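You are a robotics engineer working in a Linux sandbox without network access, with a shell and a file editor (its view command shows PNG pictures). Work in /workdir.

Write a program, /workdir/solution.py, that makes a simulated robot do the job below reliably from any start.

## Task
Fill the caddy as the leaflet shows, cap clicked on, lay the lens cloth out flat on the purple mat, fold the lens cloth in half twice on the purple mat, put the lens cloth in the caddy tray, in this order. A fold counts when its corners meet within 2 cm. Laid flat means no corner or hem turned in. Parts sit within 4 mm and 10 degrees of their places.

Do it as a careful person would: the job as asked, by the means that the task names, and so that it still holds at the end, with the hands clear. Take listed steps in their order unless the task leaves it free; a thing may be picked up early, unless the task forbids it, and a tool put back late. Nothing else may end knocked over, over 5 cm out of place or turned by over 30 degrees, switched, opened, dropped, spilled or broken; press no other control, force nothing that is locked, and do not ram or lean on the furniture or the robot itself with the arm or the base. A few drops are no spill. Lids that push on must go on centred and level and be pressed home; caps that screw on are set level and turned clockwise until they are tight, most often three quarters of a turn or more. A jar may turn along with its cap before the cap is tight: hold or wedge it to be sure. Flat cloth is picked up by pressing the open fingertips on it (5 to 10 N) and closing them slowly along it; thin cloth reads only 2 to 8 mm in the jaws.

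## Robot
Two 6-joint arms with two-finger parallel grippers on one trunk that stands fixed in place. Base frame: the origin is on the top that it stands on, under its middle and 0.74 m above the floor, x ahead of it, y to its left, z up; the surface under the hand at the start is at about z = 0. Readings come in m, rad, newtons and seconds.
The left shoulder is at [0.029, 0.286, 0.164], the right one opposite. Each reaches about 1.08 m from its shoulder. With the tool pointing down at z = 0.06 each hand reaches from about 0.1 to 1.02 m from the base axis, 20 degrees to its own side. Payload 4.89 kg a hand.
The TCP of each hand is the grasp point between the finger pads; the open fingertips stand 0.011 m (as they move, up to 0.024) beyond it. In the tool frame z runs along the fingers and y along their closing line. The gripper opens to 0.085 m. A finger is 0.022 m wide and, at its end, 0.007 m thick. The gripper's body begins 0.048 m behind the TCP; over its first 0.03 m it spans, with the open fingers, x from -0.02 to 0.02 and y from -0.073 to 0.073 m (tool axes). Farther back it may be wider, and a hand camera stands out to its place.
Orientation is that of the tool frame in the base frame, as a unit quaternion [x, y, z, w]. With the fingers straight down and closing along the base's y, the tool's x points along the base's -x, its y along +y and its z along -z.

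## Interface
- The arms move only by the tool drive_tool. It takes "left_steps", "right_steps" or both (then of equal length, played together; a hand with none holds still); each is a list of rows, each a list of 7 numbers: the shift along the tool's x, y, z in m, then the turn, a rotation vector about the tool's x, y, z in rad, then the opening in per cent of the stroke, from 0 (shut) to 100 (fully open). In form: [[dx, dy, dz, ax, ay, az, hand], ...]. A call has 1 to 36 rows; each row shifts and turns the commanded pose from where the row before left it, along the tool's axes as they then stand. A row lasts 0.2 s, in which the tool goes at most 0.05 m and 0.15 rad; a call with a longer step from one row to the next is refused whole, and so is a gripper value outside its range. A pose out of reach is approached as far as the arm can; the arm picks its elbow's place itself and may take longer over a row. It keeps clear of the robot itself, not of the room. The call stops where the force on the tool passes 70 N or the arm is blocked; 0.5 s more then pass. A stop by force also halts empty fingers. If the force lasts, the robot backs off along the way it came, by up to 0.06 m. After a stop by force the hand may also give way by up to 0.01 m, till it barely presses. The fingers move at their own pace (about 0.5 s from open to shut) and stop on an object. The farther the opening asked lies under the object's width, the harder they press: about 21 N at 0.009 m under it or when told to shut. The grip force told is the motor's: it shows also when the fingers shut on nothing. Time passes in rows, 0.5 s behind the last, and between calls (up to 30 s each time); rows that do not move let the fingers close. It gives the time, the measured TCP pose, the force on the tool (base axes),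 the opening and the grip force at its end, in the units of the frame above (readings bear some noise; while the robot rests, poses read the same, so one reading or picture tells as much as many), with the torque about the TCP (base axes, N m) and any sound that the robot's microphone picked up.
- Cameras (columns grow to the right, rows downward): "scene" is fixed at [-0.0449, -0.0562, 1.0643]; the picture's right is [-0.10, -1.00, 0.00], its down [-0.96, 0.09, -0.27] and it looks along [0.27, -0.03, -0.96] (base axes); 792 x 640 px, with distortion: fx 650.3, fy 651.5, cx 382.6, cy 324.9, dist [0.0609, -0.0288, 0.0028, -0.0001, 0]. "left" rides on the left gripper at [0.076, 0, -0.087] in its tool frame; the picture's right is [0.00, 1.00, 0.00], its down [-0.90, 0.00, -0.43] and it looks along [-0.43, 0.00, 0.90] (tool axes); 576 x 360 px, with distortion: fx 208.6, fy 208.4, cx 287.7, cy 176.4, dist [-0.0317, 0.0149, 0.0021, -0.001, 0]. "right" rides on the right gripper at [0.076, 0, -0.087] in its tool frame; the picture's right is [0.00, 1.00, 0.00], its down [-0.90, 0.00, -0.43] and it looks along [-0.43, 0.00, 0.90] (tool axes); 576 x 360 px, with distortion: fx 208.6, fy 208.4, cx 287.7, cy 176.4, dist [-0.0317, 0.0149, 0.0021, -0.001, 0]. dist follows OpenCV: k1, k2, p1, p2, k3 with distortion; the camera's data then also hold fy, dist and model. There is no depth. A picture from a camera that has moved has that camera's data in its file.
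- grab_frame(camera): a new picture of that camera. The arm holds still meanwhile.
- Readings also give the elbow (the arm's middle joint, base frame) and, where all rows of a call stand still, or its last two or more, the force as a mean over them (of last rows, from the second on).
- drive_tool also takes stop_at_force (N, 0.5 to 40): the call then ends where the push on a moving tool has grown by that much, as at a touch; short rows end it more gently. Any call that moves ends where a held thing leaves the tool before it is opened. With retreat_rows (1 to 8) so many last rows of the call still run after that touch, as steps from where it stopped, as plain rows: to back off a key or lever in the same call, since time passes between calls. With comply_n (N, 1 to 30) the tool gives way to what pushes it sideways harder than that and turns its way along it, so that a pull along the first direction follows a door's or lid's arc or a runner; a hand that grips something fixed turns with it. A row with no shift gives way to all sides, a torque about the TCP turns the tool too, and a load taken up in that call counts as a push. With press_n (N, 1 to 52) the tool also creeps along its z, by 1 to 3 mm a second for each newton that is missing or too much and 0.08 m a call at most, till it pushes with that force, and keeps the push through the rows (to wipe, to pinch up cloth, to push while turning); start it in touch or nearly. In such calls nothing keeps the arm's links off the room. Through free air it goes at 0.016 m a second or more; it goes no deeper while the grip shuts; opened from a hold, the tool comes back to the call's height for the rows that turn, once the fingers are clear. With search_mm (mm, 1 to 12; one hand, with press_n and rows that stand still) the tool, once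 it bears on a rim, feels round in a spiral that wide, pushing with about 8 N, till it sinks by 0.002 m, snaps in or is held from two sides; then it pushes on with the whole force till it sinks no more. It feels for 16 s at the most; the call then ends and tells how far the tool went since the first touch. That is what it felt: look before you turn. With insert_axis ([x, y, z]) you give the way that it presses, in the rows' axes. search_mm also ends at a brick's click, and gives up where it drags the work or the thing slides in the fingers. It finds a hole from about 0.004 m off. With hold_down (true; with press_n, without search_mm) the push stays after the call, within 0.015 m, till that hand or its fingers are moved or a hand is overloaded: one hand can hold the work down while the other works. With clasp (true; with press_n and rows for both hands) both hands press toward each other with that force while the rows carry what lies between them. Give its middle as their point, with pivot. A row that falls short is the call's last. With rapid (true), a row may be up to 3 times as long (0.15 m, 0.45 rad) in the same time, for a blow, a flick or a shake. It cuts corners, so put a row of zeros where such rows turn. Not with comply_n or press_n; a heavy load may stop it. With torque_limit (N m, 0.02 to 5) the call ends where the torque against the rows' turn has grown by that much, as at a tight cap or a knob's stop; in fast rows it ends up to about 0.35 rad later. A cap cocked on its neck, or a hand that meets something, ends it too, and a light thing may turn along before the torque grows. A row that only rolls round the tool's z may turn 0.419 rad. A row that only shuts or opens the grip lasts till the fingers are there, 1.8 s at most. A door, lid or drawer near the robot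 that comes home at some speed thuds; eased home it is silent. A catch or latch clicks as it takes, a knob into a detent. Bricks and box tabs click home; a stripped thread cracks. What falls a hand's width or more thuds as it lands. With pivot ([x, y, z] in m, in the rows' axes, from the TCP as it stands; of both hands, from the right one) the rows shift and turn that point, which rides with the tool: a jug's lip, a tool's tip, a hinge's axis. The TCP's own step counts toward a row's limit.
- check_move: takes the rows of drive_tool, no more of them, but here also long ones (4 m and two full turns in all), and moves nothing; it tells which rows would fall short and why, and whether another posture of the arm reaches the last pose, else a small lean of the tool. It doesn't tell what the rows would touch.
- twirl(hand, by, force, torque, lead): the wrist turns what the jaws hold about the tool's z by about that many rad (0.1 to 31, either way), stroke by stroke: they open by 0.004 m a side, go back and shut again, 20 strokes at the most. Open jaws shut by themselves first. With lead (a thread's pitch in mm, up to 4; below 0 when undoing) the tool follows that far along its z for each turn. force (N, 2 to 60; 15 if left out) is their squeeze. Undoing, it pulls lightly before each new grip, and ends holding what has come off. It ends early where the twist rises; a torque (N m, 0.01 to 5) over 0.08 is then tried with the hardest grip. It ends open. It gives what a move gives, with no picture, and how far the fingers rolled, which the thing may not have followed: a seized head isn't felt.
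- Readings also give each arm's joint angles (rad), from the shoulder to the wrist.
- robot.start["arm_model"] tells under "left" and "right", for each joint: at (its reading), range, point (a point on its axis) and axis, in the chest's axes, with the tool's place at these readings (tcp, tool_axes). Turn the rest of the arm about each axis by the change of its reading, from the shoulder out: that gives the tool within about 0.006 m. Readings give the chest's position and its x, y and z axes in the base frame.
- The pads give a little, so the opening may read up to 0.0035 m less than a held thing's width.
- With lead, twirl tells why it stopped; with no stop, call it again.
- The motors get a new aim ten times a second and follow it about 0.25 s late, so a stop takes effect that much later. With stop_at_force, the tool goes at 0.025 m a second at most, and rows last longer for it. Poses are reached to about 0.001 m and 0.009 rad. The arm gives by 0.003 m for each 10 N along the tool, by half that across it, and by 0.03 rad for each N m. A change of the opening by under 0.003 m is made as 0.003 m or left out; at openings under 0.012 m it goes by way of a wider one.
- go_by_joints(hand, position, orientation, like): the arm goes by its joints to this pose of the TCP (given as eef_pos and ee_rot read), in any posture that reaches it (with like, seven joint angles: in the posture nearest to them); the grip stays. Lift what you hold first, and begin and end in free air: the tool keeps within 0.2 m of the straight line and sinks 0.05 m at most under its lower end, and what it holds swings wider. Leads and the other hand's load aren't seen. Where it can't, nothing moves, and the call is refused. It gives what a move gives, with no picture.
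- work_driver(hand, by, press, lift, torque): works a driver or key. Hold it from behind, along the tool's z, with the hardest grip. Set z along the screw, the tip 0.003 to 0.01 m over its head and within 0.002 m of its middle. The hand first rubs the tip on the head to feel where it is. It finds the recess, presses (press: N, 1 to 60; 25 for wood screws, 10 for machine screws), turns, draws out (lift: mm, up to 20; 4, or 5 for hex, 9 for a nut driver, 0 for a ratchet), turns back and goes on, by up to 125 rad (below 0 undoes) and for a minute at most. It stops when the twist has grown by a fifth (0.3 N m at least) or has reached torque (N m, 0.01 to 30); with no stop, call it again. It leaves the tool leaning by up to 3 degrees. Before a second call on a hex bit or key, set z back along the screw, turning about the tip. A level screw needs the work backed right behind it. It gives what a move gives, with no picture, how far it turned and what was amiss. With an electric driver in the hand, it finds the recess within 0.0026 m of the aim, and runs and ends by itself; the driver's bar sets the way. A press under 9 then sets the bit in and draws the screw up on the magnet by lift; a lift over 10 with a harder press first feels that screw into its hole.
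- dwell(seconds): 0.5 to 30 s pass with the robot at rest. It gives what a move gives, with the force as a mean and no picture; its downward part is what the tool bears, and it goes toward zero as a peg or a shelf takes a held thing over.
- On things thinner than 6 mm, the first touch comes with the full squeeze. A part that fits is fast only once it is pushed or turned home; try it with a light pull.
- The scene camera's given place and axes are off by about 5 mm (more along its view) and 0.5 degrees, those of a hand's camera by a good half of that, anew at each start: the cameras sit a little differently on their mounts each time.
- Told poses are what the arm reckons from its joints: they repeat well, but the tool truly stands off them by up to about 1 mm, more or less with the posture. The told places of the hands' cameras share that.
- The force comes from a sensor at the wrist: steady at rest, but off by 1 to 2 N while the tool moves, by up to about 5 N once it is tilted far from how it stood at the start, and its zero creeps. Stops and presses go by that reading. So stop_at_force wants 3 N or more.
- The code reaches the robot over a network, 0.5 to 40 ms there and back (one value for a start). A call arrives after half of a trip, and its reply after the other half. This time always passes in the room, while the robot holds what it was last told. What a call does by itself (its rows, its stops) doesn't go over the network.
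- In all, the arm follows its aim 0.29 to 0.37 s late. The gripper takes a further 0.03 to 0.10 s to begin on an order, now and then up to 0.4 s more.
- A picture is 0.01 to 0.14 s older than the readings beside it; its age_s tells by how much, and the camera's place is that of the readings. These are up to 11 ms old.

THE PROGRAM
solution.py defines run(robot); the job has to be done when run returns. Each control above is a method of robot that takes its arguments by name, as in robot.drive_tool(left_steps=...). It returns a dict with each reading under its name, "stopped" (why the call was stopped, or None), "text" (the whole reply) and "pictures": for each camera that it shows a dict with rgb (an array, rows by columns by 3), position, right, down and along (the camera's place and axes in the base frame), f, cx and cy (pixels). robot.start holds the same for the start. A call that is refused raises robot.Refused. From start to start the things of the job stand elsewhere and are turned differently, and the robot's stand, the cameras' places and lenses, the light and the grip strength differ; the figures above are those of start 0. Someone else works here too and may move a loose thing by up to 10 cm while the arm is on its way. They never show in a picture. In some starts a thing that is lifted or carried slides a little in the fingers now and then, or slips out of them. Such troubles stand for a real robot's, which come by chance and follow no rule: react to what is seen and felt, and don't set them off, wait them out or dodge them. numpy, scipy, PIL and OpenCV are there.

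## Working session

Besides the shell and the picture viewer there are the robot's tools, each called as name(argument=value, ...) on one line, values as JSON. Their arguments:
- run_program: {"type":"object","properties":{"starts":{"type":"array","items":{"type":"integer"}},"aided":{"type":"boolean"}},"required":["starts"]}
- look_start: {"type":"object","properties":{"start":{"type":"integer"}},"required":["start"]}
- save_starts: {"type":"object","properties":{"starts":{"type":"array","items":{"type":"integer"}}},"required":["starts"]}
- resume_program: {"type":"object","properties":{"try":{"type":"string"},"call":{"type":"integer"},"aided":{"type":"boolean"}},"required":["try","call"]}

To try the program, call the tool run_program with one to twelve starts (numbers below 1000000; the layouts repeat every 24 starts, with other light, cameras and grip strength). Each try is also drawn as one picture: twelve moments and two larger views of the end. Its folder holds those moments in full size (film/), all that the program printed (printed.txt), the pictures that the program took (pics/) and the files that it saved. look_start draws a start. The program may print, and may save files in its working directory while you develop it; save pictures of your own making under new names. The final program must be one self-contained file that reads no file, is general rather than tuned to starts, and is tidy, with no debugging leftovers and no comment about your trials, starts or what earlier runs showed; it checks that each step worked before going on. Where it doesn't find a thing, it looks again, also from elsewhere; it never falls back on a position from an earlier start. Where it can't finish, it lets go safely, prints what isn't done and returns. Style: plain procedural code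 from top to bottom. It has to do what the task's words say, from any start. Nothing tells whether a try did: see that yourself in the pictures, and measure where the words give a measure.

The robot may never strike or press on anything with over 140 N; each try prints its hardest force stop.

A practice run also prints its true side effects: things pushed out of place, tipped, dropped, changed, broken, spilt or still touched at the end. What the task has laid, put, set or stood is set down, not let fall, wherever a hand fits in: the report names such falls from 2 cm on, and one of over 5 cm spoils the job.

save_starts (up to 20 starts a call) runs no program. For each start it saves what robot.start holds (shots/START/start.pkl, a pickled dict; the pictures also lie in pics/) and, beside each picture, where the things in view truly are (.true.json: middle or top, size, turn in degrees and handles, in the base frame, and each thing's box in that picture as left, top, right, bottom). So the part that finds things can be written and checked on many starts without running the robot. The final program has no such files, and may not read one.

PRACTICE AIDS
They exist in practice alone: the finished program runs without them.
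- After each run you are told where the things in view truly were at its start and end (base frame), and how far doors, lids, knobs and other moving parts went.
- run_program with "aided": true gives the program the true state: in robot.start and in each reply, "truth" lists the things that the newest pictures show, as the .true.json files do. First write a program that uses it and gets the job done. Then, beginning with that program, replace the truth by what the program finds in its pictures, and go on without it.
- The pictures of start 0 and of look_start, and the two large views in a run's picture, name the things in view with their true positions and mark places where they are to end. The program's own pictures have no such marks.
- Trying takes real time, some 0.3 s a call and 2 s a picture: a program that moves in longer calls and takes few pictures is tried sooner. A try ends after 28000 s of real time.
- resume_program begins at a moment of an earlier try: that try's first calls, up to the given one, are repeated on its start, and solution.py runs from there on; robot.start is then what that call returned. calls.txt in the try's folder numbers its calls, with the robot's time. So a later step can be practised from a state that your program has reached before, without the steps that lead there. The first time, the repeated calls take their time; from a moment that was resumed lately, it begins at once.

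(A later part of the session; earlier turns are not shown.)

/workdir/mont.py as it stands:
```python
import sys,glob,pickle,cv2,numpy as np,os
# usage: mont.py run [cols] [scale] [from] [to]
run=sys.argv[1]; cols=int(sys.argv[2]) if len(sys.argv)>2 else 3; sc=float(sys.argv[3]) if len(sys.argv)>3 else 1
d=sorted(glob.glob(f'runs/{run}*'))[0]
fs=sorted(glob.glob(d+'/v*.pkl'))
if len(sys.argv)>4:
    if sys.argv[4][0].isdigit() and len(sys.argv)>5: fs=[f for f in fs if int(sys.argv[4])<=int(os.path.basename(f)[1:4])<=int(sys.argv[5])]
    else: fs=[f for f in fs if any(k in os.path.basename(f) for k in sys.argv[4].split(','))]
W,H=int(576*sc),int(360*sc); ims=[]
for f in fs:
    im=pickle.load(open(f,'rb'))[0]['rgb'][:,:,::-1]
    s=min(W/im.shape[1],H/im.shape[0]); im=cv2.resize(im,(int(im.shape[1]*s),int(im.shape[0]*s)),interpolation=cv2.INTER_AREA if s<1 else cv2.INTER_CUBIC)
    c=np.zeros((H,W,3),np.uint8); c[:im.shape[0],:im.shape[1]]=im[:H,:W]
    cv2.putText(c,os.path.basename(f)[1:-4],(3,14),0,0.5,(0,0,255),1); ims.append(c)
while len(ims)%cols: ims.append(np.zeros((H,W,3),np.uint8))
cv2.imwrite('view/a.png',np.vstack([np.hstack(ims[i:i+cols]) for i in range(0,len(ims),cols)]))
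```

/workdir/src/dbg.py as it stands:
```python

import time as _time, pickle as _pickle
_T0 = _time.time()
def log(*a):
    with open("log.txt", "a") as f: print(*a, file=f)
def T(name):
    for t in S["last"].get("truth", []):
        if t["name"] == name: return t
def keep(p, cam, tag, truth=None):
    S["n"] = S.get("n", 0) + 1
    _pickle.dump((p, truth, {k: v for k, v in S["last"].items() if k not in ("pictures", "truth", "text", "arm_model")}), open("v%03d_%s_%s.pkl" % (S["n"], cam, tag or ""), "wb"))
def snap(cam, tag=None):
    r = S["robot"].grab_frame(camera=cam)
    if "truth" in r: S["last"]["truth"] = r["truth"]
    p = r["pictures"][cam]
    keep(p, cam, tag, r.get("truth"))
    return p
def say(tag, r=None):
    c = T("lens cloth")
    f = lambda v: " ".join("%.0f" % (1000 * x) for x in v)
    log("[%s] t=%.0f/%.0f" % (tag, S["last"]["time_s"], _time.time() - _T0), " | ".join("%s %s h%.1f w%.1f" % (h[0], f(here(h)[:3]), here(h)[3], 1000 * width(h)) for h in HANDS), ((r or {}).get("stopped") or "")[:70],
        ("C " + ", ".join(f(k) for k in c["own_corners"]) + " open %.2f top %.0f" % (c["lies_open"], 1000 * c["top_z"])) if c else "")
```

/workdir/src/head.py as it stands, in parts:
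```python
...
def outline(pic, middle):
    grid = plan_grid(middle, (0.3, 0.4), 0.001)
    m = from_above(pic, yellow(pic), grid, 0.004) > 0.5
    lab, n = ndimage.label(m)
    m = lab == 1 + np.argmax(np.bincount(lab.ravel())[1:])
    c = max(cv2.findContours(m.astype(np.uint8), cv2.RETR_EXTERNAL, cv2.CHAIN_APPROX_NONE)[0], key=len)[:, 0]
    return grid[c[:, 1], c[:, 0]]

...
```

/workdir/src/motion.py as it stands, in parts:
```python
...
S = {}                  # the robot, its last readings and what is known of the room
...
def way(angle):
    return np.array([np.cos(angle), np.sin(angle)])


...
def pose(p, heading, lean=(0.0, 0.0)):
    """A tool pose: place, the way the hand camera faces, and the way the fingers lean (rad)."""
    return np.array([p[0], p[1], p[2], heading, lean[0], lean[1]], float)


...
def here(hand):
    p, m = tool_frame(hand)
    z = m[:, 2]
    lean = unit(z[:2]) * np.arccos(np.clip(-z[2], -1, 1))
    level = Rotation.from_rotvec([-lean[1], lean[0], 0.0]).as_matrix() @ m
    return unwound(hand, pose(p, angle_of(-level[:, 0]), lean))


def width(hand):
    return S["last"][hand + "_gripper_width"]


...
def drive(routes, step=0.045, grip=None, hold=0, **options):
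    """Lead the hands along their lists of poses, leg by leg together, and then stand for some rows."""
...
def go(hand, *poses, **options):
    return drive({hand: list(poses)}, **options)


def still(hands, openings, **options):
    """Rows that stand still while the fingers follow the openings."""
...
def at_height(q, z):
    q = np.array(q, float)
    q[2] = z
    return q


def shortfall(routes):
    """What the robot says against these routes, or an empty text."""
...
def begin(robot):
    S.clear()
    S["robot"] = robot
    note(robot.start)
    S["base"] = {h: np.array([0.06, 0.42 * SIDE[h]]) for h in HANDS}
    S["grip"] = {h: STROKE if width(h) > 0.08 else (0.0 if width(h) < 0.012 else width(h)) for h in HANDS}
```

View /workdir/view/a.png

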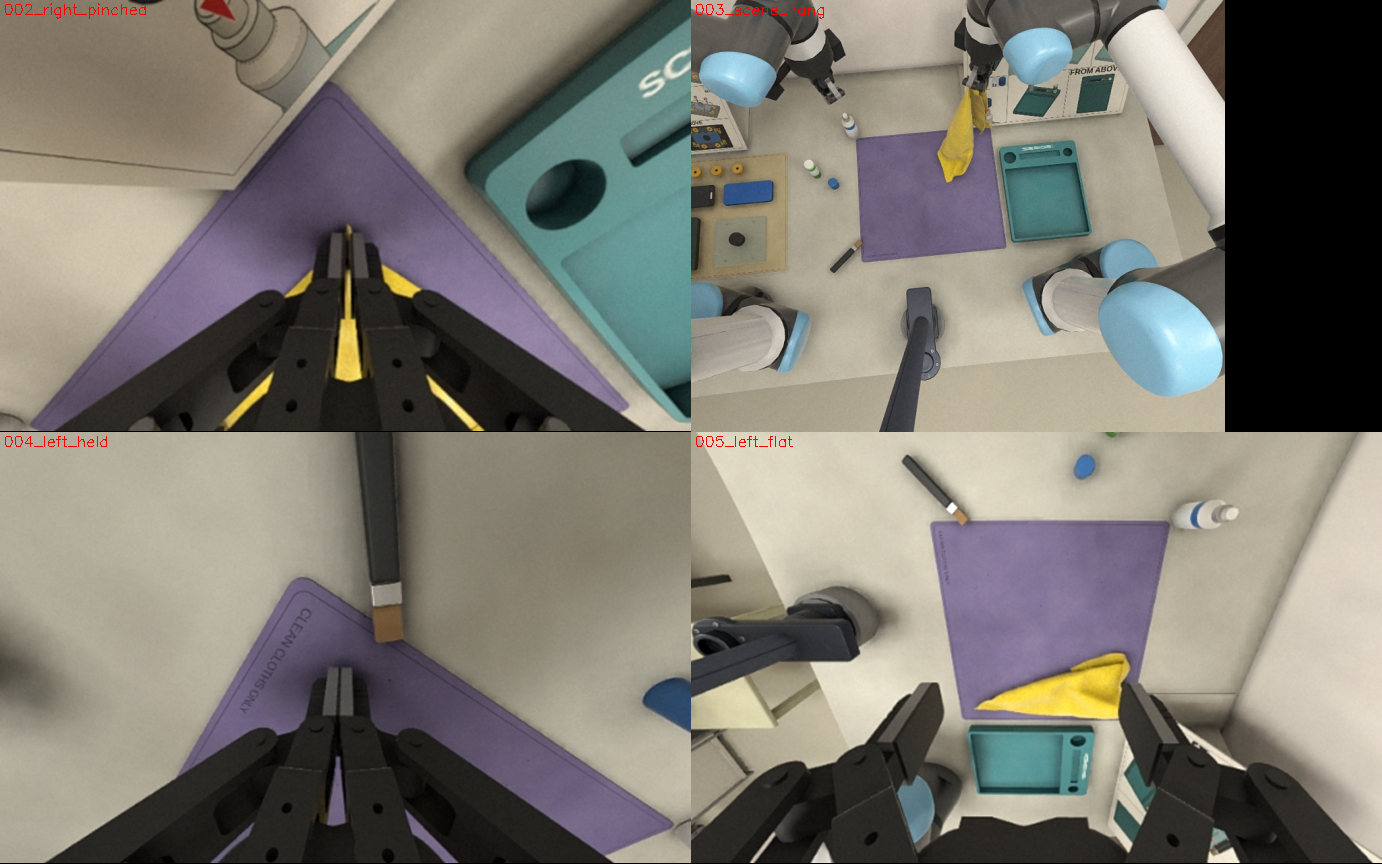

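```bash
cd /workdir; cat > src/exp.py <<'E'

def run(robot):
    begin(robot)
    M = np.array([0.33, -0.04])
    go("left", pose([0.35, 0.3, 0.3], -1.0))
    x = 0.385
    for opening, e, n, press in [(0.03, 0.008, 3, 6), (0.03, 0.015, 3, 6), (0.03, 0.021, 3, 6), (0.022, 0.016, 1, 6), (0.022, 0.011, 1, 6), (0.03, 0.021, 1, 6), (0.03, 0.008, 3, 9), (0.04, 0.008, 4, 6), (0.022, 0.004, 2, 6)]:
        go("right", pose([x + 0.03, -0.17, 0.12], 0.0), grip=opening)
        o = outline(snap("right", "o%de%d" % (opening * 1000, e * 1000)), M)
        near = o[np.abs(o[:, 0] - x) < 0.005]
        y = near[:, 1].min()
        g = pose([x, y + e, 0], 0.0)
        go("right", at_height(g, 0.06), at_height(g, 0.031))
        t0 = S["last"]["time_s"]
        still(["right"], [opening] * 3, press_n=press); z = here("right")[2]
        r = still(["right"], list(np.linspace(opening, 0.014, n)[1:]) + [0, 0], press_n=press)
        w, ff, t1, z1 = width("right"), S["last"]["right_finger_force"], S["last"]["time_s"], here("right")[2]
        go("right", at_height(g, 0.06), hold=1)
        w2 = width("right")
        snap("right", "up")
        log(opening, e, n, press, "hem y %.4f z %.4f %.4f t %.1f w %.4f ff %.0f w2 %.4f" % (y, z, z1, t1 - t0, w, ff, w2), T("lens cloth")["top_z"])
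        g[1] = -0.178 + e - (0.0 if w2 < 0.001 else 0.002)
        go("right", at_height(g, 0.03))
        still(["right"], [opening])
        go("right", at_height(g, 0.08))
E
cat src/motion.py src/cam.py src/dbg.py src/head.py src/exp.py > solution.py
```

```text
(no output)
```

resume_program(try="runs/009_start0", call=34, aided=true)

```text
start 0: the program ran to its end; ended at 191 s after 91 calls; force stops 0; side effects: none; picture: runs/011_start0/film.png
truly, at the start (base frame, m): dust brush middle [0.181, 0.175, 0.007], turned -47.0 degrees; swab tube middle [0.405, 0.244, 0.036], turned -176.0 degrees; mist bottle middle [0.513, 0.146, 0.05], turned 71.0 degrees; mist bottle cap middle [0.371, 0.2, 0.013], turned 46.0 degrees; lens cloth middle [0.011, 0.238, 0.018], its own corners [[0.106, 0.191, 0.001], [0.103, 0.261, 0.008], [-0.064, 0.255, 0.001], [-0.033, 0.135, 0.001]], 28% lying open; purple mat top [0.33, -0.04, 0.002], turned -90.0 degrees; caddy tray top [0.272, -0.332, 0.004], turned -90.0 degrees; leaflet middle [0.592, -0.363, 0.133], turned -90.0 degrees; cleaning caddy middle [0.3, -0.332, 0.01], turned -90.0 degrees; thumb nut middle [0.435, 0.44, 0.009], turned -90.0 degrees; top pad middle [0.37, 0.415, 0.006], turned -90.0 degrees
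truly, at the end (base frame, m): dust brush middle [0.181, 0.175, 0.007], turned -47.0 degrees; swab tube middle [0.405, 0.244, 0.036], turned -176.0 degrees; mist bottle middle [0.513, 0.146, 0.05], turned 71.0 degrees; mist bottle cap middle [0.371, 0.2, 0.013], turned 46.0 degrees; lens cloth middle [0.303, -0.082, 0.008], its own corners [[0.439, -0.158, 0.003], [0.256, -0.184, 0.019], [0.232, 0.056, 0.015], [0.41, 0.023, 0.016]], 63% lying open; purple mat top [0.33, -0.04, 0.002], turned -90.0 degrees; caddy tray top [0.272, -0.332, 0.004], turned -90.0 degrees; cleaning caddy middle [0.3, -0.332, 0.01], turned -90.0 degrees; leaflet middle [0.592, -0.363, 0.133], turned -90.0 degrees; top pad middle [0.37, 0.415, 0.006], turned -90.0 degrees; thumb nut middle [0.435, 0.44, 0.009], turned -90.0 degrees; pressure plate middle [0.245, 0.43, 0.02], turned -90.0 degrees; thumb nut middle [0.435, 0.492, 0.009], turned -90.0 degrees; thumb nut middle [0.435, 0.544, 0.009], turned -90.0 degrees; new screen middle [0.37, 0.558, 0.01], turned -90.0 degrees; press base middle [0.25, 0.63, 0.035], turned -90.0 degrees
```

```bash
cd /workdir; d=$(ls -d runs/011*); cat $d/log.txt | cut -c1-190; python3 - <<'E'
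import pickle,cv2,numpy as np,glob
fs=sorted(glob.glob('runs/011*/v*.pkl'))
ims=[]
for f in fs:
    im=np.ascontiguousarray(pickle.load(open(f,'rb'))[0]['rgb'][60:300,170:400,::-1]); cv2.putText(im,f.split('_')[-1][:-4],(3,14),0,0.5,(0,0,255),1); ims.append(im)
cv2.imwrite('view/a.png',np.vstack([np.hstack(ims[0::2]),np.hstack(ims[1::2])]))
E
```

```text
0.03 0.008 3 6 hem y -0.1840 z 0.0281 0.0286 t 8.4 w 0.0000 ff 0 w2 0.0000 0.026
0.03 0.015 3 6 hem y -0.1820 z 0.0275 0.0285 t 7.5 w 0.0061 ff 2 w2 0.0021 0.043
0.03 0.021 3 6 hem y -0.1820 z 0.0279 0.0284 t 7.9 w 0.0051 ff 2 w2 0.0025 0.05
0.022 0.016 1 6 hem y -0.1790 z 0.0279 0.0280 t 3.2 w 0.0025 ff 21 w2 0.0025 0.059
0.022 0.011 1 6 hem y -0.1830 z 0.0278 0.0283 t 2.4 w 0.0029 ff 21 w2 0.0025 0.059
0.03 0.021 1 6 hem y -0.1820 z 0.0282 0.0285 t 7.0 w 0.0025 ff 4 w2 0.0025 0.045
0.03 0.008 3 9 hem y -0.1790 z 0.0271 0.0287 t 7.8 w 0.0068 ff 5 w2 0.0025 0.064
0.04 0.008 4 6 hem y -0.1880 z 0.0262 0.0281 t 4.8 w 0.0032 ff 21 w2 0.0032 0.071
0.022 0.004 2 6 hem y -0.1830 z 0.0292 0.0294 t 7.4 w 0.0047 ff 3 w2 0.0029 0.047
```

View /workdir/view/a.png

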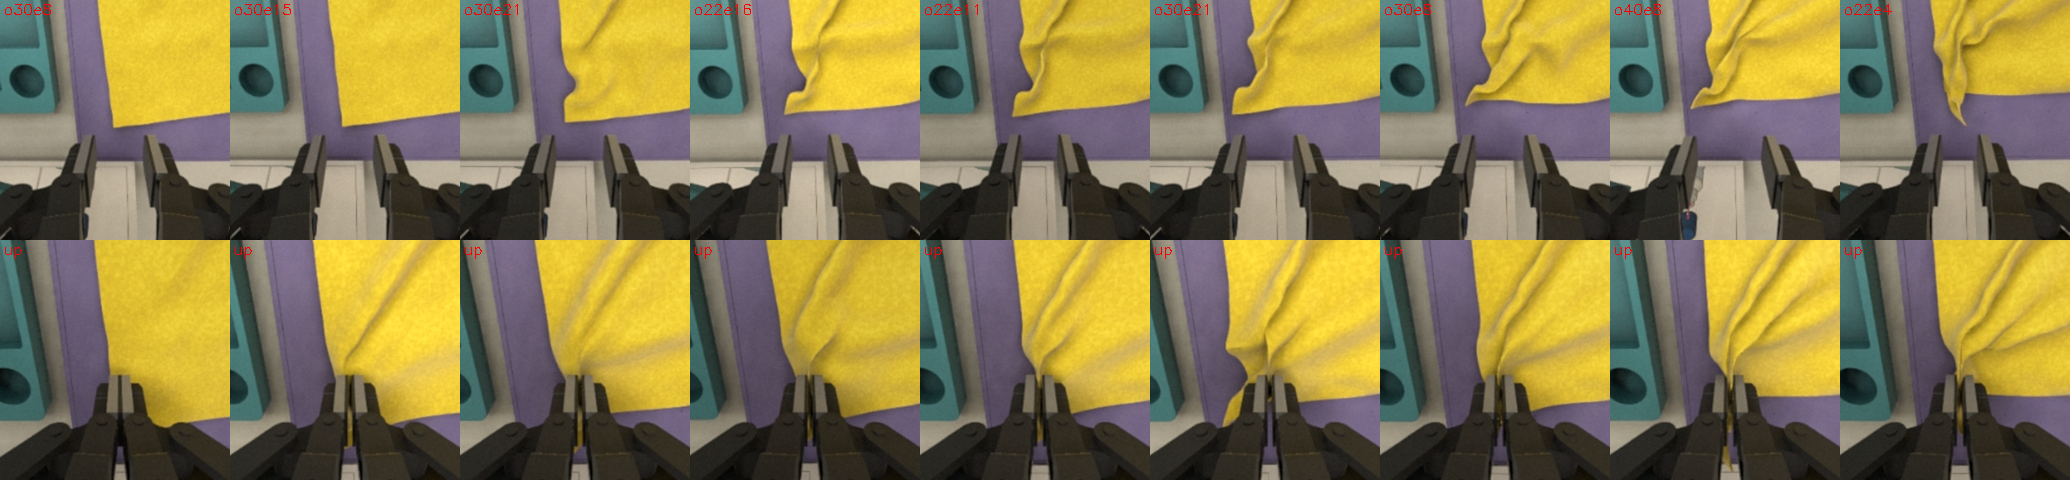

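```bash
cd /workdir
cat > src/exp.py <<'E'

def run(robot):
    begin(robot)
    M = np.array(T("cleaning caddy")["centre"][:2]) + [0.03, 0.292]
    drive({"left": [pose([0.48, 0.45, 0.42], 0.2)], "right": [at_height(here("right"), 0.36), pose([0.36, -0.15, 0.40], 0.0)]})
    snap("right", "first")
    drive({"left": [pose([0.3, 0.87, 0.42], 1.2), pose([-0.1, 0.92, 0.42], 2.1)],
           "right": [pose([M[0] - 0.03, M[1], 0.33], 0.0)] * 2})
    snap("right", "mat0")
    go("right", pose([M[0], M[1] - 0.02, 0.30], -1.5)); snap("right", "mat1")
    go("right", pose([M[0], M[1] + 0.02, 0.25], 1.57)); snap("right", "mat2")
    go("right", pose([0.46, M[1] + 0.2, 0.3], 1.57)); snap("right", "sur0")
    go("right", pose([0.22, M[1] + 0.2, 0.3], 1.57)); snap("right", "sur1")
    for name in ("dust brush", "swab tube", "mist bottle", "mist bottle cap"):
        t = T(name)
        if t is None: continue
        c = np.array(t["centre"][:2]); h = 1.57
        go("right", pose([*(c + way(h) * 0.03), 0.14], h)); snap("right", name.split()[-1])
    C = M + [-0.03, -0.292]
    go("right", at_height(here("right"), 0.2), pose([C[0] + 0.06, C[1], 0.2], 0.0)); snap("right", "cad0")
    go("right", pose([C[0] + 0.11, C[1], 0.08], 0.0)); snap("right", "cad1")
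    go("right", pose([C[0] + 0.095, C[1] + 0.07, 0.12], 1.57)); snap("right", "cad2")
    go("right", pose([0.3, 0.0, 0.25], 1.57))
    if M[1] > -0.06 and M[0] < 0.35:
        for p in [(0.12, 0.0), (0.1, 0.05), (0.06, 0.1), (0.0, 0.12), (0.16, 0.28), (0.2, 0.33), (0.1, 0.28), (0.05, 0.26), (0.25, -0.42), (0.29, -0.42), (0.33, -0.42), (0.6, 0.3), (0.62, 0.33)]:
            log(p, [shortfall({"right": [pose([*p, 0.25], h), pose([*p, 0.026], h)]})[28:100] for h in (1.57, 0.0)])
E
cat src/motion.py src/cam.py src/dbg.py src/head.py src/exp.py > solution.py
```

```text
(no output)
```

run_program(starts=[9,17,19,7,18,12,4,20], aided=true)

```text
start 9: the program ran to its end; ended at 37 s after 53 calls; force stops 0; side effects: none; picture: runs/012_start9/film.png
truly, at the start (base frame, m): dust brush middle [0.32, 0.191, 0.007], turned -134.0 degrees; swab tube middle [0.441, 0.166, 0.036], turned 24.0 degrees; mist bottle middle [0.535, 0.232, 0.05], turned -176.0 degrees; mist bottle cap middle [0.071, 0.152, 0.013], turned -24.0 degrees; lens cloth middle [0.031, 0.221, 0.018], its own corners [[0.107, 0.161, 0.018], [0.112, 0.244, 0.013], [-0.046, 0.241, 0.001], [-0.029, 0.13, 0.001]], 24% lying open; purple mat top [0.33, -0.04, 0.002], turned -90.0 degrees; caddy tray top [0.272, -0.332, 0.004], turned -90.0 degrees; leaflet middle [0.594, -0.387, 0.133], turned -92.0 degrees; thumb nut middle [0.435, 0.44, 0.009], turned -90.0 degrees; cleaning caddy middle [0.3, -0.332, 0.01], turned -90.0 degrees; top pad middle [0.37, 0.415, 0.006], turned -90.0 degrees; thumb nut middle [0.435, 0.492, 0.009], turned -90.0 degrees; leaflet middle [0.587, 0.63, 0.133], turned -90.0 degrees; thumb nut middle [0.435, 0.544, 0.009], turned -90.0 degrees
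truly, at the end (base frame, m): dust brush middle [0.32, 0.191, 0.007], turned -134.0 degrees; swab tube middle [0.441, 0.166, 0.036], turned 24.0 degrees; mist bottle middle [0.535, 0.232, 0.05], turned -176.0 degrees; mist bottle cap middle [0.071, 0.152, 0.013], turned -24.0 degrees; lens cloth middle [0.031, 0.221, 0.018], its own corners [[0.107, 0.161, 0.018], [0.112, 0.244, 0.013], [-0.046, 0.241, 0.001], [-0.029, 0.13, 0.001]], 24% lying open; purple mat top [0.33, -0.04, 0.002], turned -90.0 degrees; caddy tray top [0.272, -0.332, 0.004], turned -90.0 degrees; cleaning caddy middle [0.3, -0.332, 0.01], turned -90.0 degrees

start 17: the program ran to its end; ended at 38 s after 53 calls; force stops 0; side effects: none; picture: runs/012_start17/film.png
truly, at the start (base frame, m): dust brush middle [0.565, 0.151, 0.007], turned -51.0 degrees; swab tube middle [0.405, 0.281, 0.036], turned -73.0 degrees; mist bottle middle [0.174, 0.226, 0.05], turned 38.0 degrees; mist bottle cap middle [0.44, 0.205, 0.013], turned 45.0 degrees; lens cloth middle [0.029, 0.215, 0.017], its own corners [[0.114, 0.168, 0.001], [0.117, 0.242, 0.011], [-0.047, 0.228, 0.001], [-0.005, 0.111, 0.001]], 27% lying open; caddy tray top [0.272, -0.332, 0.004], turned -90.0 degrees; leaflet middle [0.595, -0.4, 0.133], turned -90.0 degrees; cleaning caddy middle [0.3, -0.332, 0.01], turned -90.0 degrees; thumb nut middle [0.435, 0.44, 0.009], turned -90.0 degrees; top pad middle [0.37, 0.415, 0.006], turned -90.0 degrees; thumb nut middle [0.435, 0.492, 0.009], turned -90.0 degrees; thumb nut middle [0.435, 0.544, 0.009], turned -90.0 degrees
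truly, at the end (base frame, m): dust brush middle [0.565, 0.151, 0.007], turned -51.0 degrees; swab tube middle [0.405, 0.281, 0.036], turned -73.0 degrees; mist bottle middle [0.174, 0.226, 0.05], turned 38.0 degrees; mist bottle cap middle [0.44, 0.205, 0.013], turned 45.0 degrees; lens cloth middle [0.029, 0.215, 0.017], its own corners [[0.114, 0.168, 0.001], [0.117, 0.242, 0.011], [-0.047, 0.228, 0.001], [-0.005, 0.111, 0.001]], 27% lying open; purple mat top [0.33, -0.04, 0.002], turned -90.0 degrees; caddy tray top [0.272, -0.332, 0.004], turned -90.0 degrees; cleaning caddy middle [0.3, -0.332, 0.01], turned -90.0 degrees

start 19: the program ran to its end; ended at 38 s after 53 calls; force stops 0; side effects: none; picture: runs/012_start19/film.png
truly, at the start (base frame, m): swab tube middle [0.32, 0.169, 0.036], turned 148.0 degrees; mist bottle middle [0.549, 0.225, 0.05], turned 96.0 degrees; mist bottle cap middle [0.267, 0.285, 0.013], turned -67.0 degrees; lens cloth middle [-0.029, 0.253, 0.019], its own corners [[0.06, 0.197, 0.001], [0.061, 0.273, 0.013], [-0.104, 0.279, -0.012], [-0.083, 0.165, 0.001]], 26% lying open; purple mat top [0.33, -0.04, 0.002], turned -90.0 degrees; caddy tray top [0.272, -0.332, 0.004], turned -90.0 degrees; leaflet middle [0.597, -0.407, 0.133], turned -89.0 degrees; cleaning caddy middle [0.3, -0.332, 0.01], turned -90.0 degrees; thumb nut middle [0.435, 0.44, 0.009], turned -90.0 degrees; top pad middle [0.37, 0.415, 0.006], turned -90.0 degrees
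truly, at the end (base frame, m): dust brush middle [0.118, 0.187, 0.007], turned 9.0 degrees; swab tube middle [0.32, 0.169, 0.036], turned 148.0 degrees; mist bottle middle [0.549, 0.225, 0.05], turned 96.0 degrees; mist bottle cap middle [0.267, 0.285, 0.013], turned -67.0 degrees; lens cloth middle [-0.029, 0.253, 0.019], its own corners [[0.06, 0.197, 0.001], [0.061, 0.273, 0.013], [-0.104, 0.279, -0.012], [-0.083, 0.165, 0.001]], 26% lying open; purple mat top [0.33, -0.04, 0.002], turned -90.0 degrees; caddy tray top [0.272, -0.332, 0.004], turned -90.0 degrees; cleaning caddy middle [0.3, -0.332, 0.01], turned -90.0 degrees

start 7: the program ran to its end; ended at 35 s after 27 calls; force stops 0; side effects: none; picture: runs/012_start7/film.png
truly, at the start (base frame, m): dust brush middle [0.336, 0.219, 0.007], turned 73.0 degrees; swab tube middle [0.362, 0.296, 0.036], turned -179.0 degrees; mist bottle middle [0.514, 0.205, 0.05], turned 80.0 degrees; mist bottle cap middle [0.201, 0.287, 0.013], turned -64.0 degrees; lens cloth middle [0.127, 0.214, 0.018], its own corners [[0.221, 0.205, 0.003], [0.188, 0.278, 0.009], [0.057, 0.189, 0.001], [0.146, 0.104, 0.001]], 25% lying open; purple mat top [0.38, 0.01, 0.002], turned -90.0 degrees; caddy tray top [0.322, -0.282, 0.004], turned -90.0 degrees; thumb nut middle [0.485, 0.49, 0.009], turned -90.0 degrees; top pad middle [0.42, 0.465, 0.006], turned -90.0 degrees; leaflet middle [0.643, -0.336, 0.133], turned -91.0 degrees; thumb nut middle [0.485, 0.542, 0.009], turned -90.0 degrees; thumb nut middle [0.485, 0.594, 0.009], turned -90.0 degrees; cleaning caddy middle [0.35, -0.282, 0.01], turned -90.0 degrees; pressure plate middle [0.295, 0.48, 0.02], turned -90.0 degrees; new screen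 middle [0.42, 0.608, 0.01], turned -90.0 degrees; leaflet middle [0.637, 0.68, 0.133], turned -90.0 degrees
truly, at the end (base frame, m): dust brush middle [0.336, 0.219, 0.007], turned 73.0 degrees; swab tube middle [0.362, 0.296, 0.036], turned -179.0 degrees; mist bottle middle [0.514, 0.205, 0.05], turned 80.0 degrees; mist bottle cap middle [0.201, 0.287, 0.013], turned -64.0 degrees; lens cloth middle [0.127, 0.214, 0.018], its own corners [[0.221, 0.205, 0.003], [0.188, 0.278, 0.009], [0.057, 0.189, 0.001], [0.146, 0.104, 0.001]], 25% lying open; purple mat top [0.38, 0.01, 0.002], turned -90.0 degrees; cleaning caddy middle [0.35, -0.282, 0.01], turned -90.0 degrees

start 18: the program ran to its end; ended at 37 s after 27 calls; force stops 0; side effects: none; picture: runs/012_start18/film.png
truly, at the start (base frame, m): dust brush middle [0.328, 0.227, 0.007], turned -101.0 degrees; swab tube middle [0.148, 0.154, 0.036], turned -69.0 degrees; mist bottle middle [0.401, 0.305, 0.05], turned -82.0 degrees; mist bottle cap middle [0.176, 0.211, 0.013], turned 103.0 degrees; lens cloth middle [0.073, 0.227, 0.018], its own corners [[0.168, 0.22, 0.02], [0.139, 0.289, 0.016], [0.019, 0.209, 0.001], [0.083, 0.117, 0.001]], 25% lying open; purple mat top [0.38, 0.01, 0.002], turned -90.0 degrees; caddy tray top [0.322, -0.282, 0.004], turned -90.0 degrees; leaflet middle [0.642, -0.344, 0.133], turned -91.0 degrees; thumb nut middle [0.485, 0.49, 0.009], turned -90.0 degrees; thumb nut middle [0.485, 0.542, 0.009], turned -90.0 degrees; top pad middle [0.42, 0.465, 0.006], turned -90.0 degrees; leaflet middle [0.637, 0.68, 0.133], turned -90.0 degrees; thumb nut middle [0.485, 0.594, 0.009], turned -90.0 degrees; cleaning caddy middle [0.35, -0.282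, 0.01], turned -90.0 degrees; thumb nut middle [0.485, 0.646, 0.009], turned -90.0 degrees; new screen middle [0.42, 0.608, 0.01], turned -90.0 degrees
truly, at the end (base frame, m): dust brush middle [0.328, 0.227, 0.007], turned -101.0 degrees; swab tube middle [0.148, 0.154, 0.036], turned -69.0 degrees; mist bottle middle [0.401, 0.305, 0.05], turned -82.0 degrees; mist bottle cap middle [0.176, 0.211, 0.013], turned 103.0 degrees; lens cloth middle [0.073, 0.227, 0.018], its own corners [[0.168, 0.22, 0.02], [0.139, 0.289, 0.016], [0.019, 0.209, 0.001], [0.083, 0.117, 0.001]], 25% lying open; purple mat top [0.38, 0.01, 0.002], turned -90.0 degrees; caddy tray top [0.322, -0.282, 0.004], turned -90.0 degrees; cleaning caddy middle [0.35, -0.282, 0.01], turned -90.0 degrees

start 12: the program ran to its end; ended at 34 s after 27 calls; force stops 0; side effects: none; picture: runs/012_start12/film.png
truly, at the start (base frame, m): dust brush middle [0.33, 0.215, 0.007], turned -163.0 degrees; swab tube middle [0.353, 0.292, 0.036], turned -127.0 degrees; mist bottle middle [0.603, 0.243, 0.05], turned 133.0 degrees; mist bottle cap middle [0.247, 0.24, 0.013], turned 25.0 degrees; lens cloth middle [0.089, 0.232, 0.018], its own corners [[0.174, 0.18, 0.001], [0.178, 0.26, 0.011], [0.015, 0.239, 0.001], [0.046, 0.127, 0.001]], 27% lying open; purple mat top [0.38, 0.01, 0.002], turned -90.0 degrees; caddy tray top [0.322, -0.282, 0.004], turned -90.0 degrees; leaflet middle [0.632, -0.279, 0.133], turned -96.0 degrees; cleaning caddy middle [0.35, -0.282, 0.01], turned -90.0 degrees; thumb nut middle [0.485, 0.49, 0.009], turned -90.0 degrees; top pad middle [0.42, 0.465, 0.006], turned -90.0 degrees; thumb nut middle [0.485, 0.542, 0.009], turned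 -90.0 degrees; thumb nut middle [0.485, 0.594, 0.009], turned -90.0 degrees; leaflet middle [0.637, 0.68, 0.133], turned -90.0 degrees; new screen middle [0.42, 0.608, 0.01], turned -90.0 degrees; pressure plate middle [0.295, 0.48, 0.02], turned -90.0 degrees
truly, at the end (base frame, m): dust brush middle [0.33, 0.215, 0.007], turned -163.0 degrees; swab tube middle [0.353, 0.292, 0.036], turned -127.0 degrees; mist bottle middle [0.603, 0.243, 0.05], turned 133.0 degrees; mist bottle cap middle [0.247, 0.24, 0.013], turned 25.0 degrees; lens cloth middle [0.089, 0.232, 0.018], its own corners [[0.174, 0.18, 0.001], [0.178, 0.26, 0.011], [0.015, 0.239, 0.001], [0.046, 0.127, 0.001]], 27% lying open; purple mat top [0.38, 0.01, 0.002], turned -90.0 degrees; caddy tray top [0.322, -0.282, 0.004], turned -90.0 degrees; cleaning caddy middle [0.35, -0.282, 0.01], turned -90.0 degrees

start 4: the program ran to its end; ended at 36 s after 53 calls; force stops 0; side effects: none; picture: runs/012_start4/film.png
truly, at the start (base frame, m): dust brush middle [0.309, 0.276, 0.007], turned -20.0 degrees; swab tube middle [0.421, 0.169, 0.036], turned 30.0 degrees; mist bottle middle [0.323, 0.207, 0.05], turned 117.0 degrees; mist bottle cap middle [0.106, 0.075, 0.013], turned 49.0 degrees; lens cloth middle [0.071, 0.216, 0.016], its own corners [[0.171, 0.173, 0.001], [0.157, 0.248, 0.02], [0.004, 0.217, 0.001], [0.045, 0.117, 0.001]], 27% lying open; purple mat top [0.33, -0.04, 0.002], turned -90.0 degrees; caddy tray top [0.272, -0.332, 0.004], turned -90.0 degrees; leaflet middle [0.586, -0.383, 0.133], turned -92.0 degrees; thumb nut middle [0.435, 0.44, 0.009], turned -90.0 degrees; cleaning caddy middle [0.3, -0.332, 0.01], turned -90.0 degrees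; top pad middle [0.37, 0.415, 0.006], turned -90.0 degrees; thumb nut middle [0.435, 0.492, 0.009], turned -90.0 degrees; leaflet middle [0.587, 0.63, 0.133], turned -90.0 degrees; thumb nut middle [0.435, 0.544, 0.009], turned -90.0 degrees
truly, at the end (base frame, m): dust brush middle [0.309, 0.276, 0.007], turned -20.0 degrees; swab tube middle [0.421, 0.169, 0.036], turned 30.0 degrees; mist bottle middle [0.323, 0.207, 0.05], turned 117.0 degrees; mist bottle cap middle [0.106, 0.075, 0.013], turned 49.0 degrees; lens cloth middle [0.071, 0.216, 0.016], its own corners [[0.171, 0.173, 0.001], [0.157, 0.248, 0.02], [0.004, 0.217, 0.001], [0.045, 0.117, 0.001]], 27% lying open; purple mat top [0.33, -0.04, 0.002], turned -90.0 degrees; caddy tray top [0.272, -0.332, 0.004], turned -90.0 degrees; cleaning caddy middle [0.3, -0.332, 0.01], turned -90.0 degrees

start 20: the program ran to its end; ended at 37 s after 27 calls; force stops 0; side effects: none; picture: runs/012_start20/film.png
truly, at the start (base frame, m): dust brush middle [0.376, 0.227, 0.007], turned -121.0 degrees; swab tube middle [0.375, 0.336, 0.036], turned -82.0 degrees; mist bottle middle [0.572, 0.298, 0.05], turned -53.0 degrees; mist bottle cap middle [0.307, 0.245, 0.013], turned -147.0 degrees; purple mat top [0.38, 0.01, 0.002], turned -90.0 degrees; caddy tray top [0.322, -0.282, 0.004], turned -90.0 degrees; thumb nut middle [0.485, 0.49, 0.009], turned -90.0 degrees; top pad middle [0.42, 0.465, 0.006], turned -90.0 degrees; thumb nut middle [0.485, 0.542, 0.009], turned -90.0 degrees; thumb nut middle [0.485, 0.594, 0.009], turned -90.0 degrees; leaflet middle [0.646, -0.321, 0.133], turned -89.0 degrees; leaflet middle [0.637, 0.68, 0.133], turned -90.0 degrees; new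 screen middle [0.42, 0.608, 0.01], turned -90.0 degrees; thumb nut middle [0.485, 0.646, 0.009], turned -90.0 degrees; pressure plate middle [0.295, 0.48, 0.02], turned -90.0 degrees; cleaning caddy middle [0.35, -0.282, 0.01], turned -90.0 degrees
truly, at the end (base frame, m): dust brush middle [0.376, 0.227, 0.007], turned -121.0 degrees; swab tube middle [0.375, 0.336, 0.036], turned -82.0 degrees; mist bottle middle [0.572, 0.298, 0.05], turned -53.0 degrees; mist bottle cap middle [0.307, 0.245, 0.013], turned -147.0 degrees; lens cloth middle [0.031, 0.256, 0.015], its own corners [[0.122, 0.234, 0.005], [0.088, 0.313, 0.023], [-0.06, 0.265, -0.046], [0.019, 0.153, 0.001]], 25% lying open; purple mat top [0.38, 0.01, 0.002], turned -90.0 degrees; caddy tray top [0.322, -0.282, 0.004], turned -90.0 degrees; cleaning caddy middle [0.35, -0.282, 0.01], turned -90.0 degrees
```

```bash
cd /workdir; cat runs/012_start9/log.txt; python3 mont.py 012_start9 3 1.0 first,mat1,mat2,sur0,sur1,brush,tube,bottle,cap,cad
```

```text
(0.12, 0.0) ['', '']
(0.1, 0.05) ['', '']
(0.06, 0.1) ['', '']
(0.0, 0.12) [" row 5, 6 (row 5: the arm would meet the robot's body; short by 0.067 m ", " row 5, 6 (row 5: the arm would meet the robot's body; short by 0.067 m "]
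(0.16, 0.28) ['', '']
(0.2, 0.33) [" row 6 (row 6: the arm would meet the robot's body; short by 0.014 m and", '']
(0.1, 0.28) ['', ' row 5, 6 (row 5: the arm would meet the other arm; short by 0.073 m and']
(0.05, 0.26) ['', " row 6 (row 6: the arm would meet the robot's body; short by 0.023 m and"]
(0.25, -0.42) [" row 3, 4, 5, 6 (row 3: the arm would meet the robot's body; short by 0.", " row 3, 4, 5, 6 (row 3: the arm would meet the robot's body; short by 0."]
(0.29, -0.42) [" row 6 (row 6: the arm would meet the robot's body; short by 0.022 m and", " row 6 (row 6: the arm would meet the robot's body; short by 0.022 m and"]
(0.33, -0.42) ['', '']
(0.6, 0.3) [' row 3, 4 (row 3: joint 3 at its end (1 is at the shoulder); short by 0.', ' row 3, 4 (row 3: joint 3 at its end (1 is at the shoulder); short by 0.']
(0.62, 0.33) [' row 3, 4, 5, 6 (row 3: joint 3 at its end (1 is at the shoulder); short', ' row 3, 4, 5, 6 (row 3: joint 3 at its end (1 is at the shoulder); short']
```

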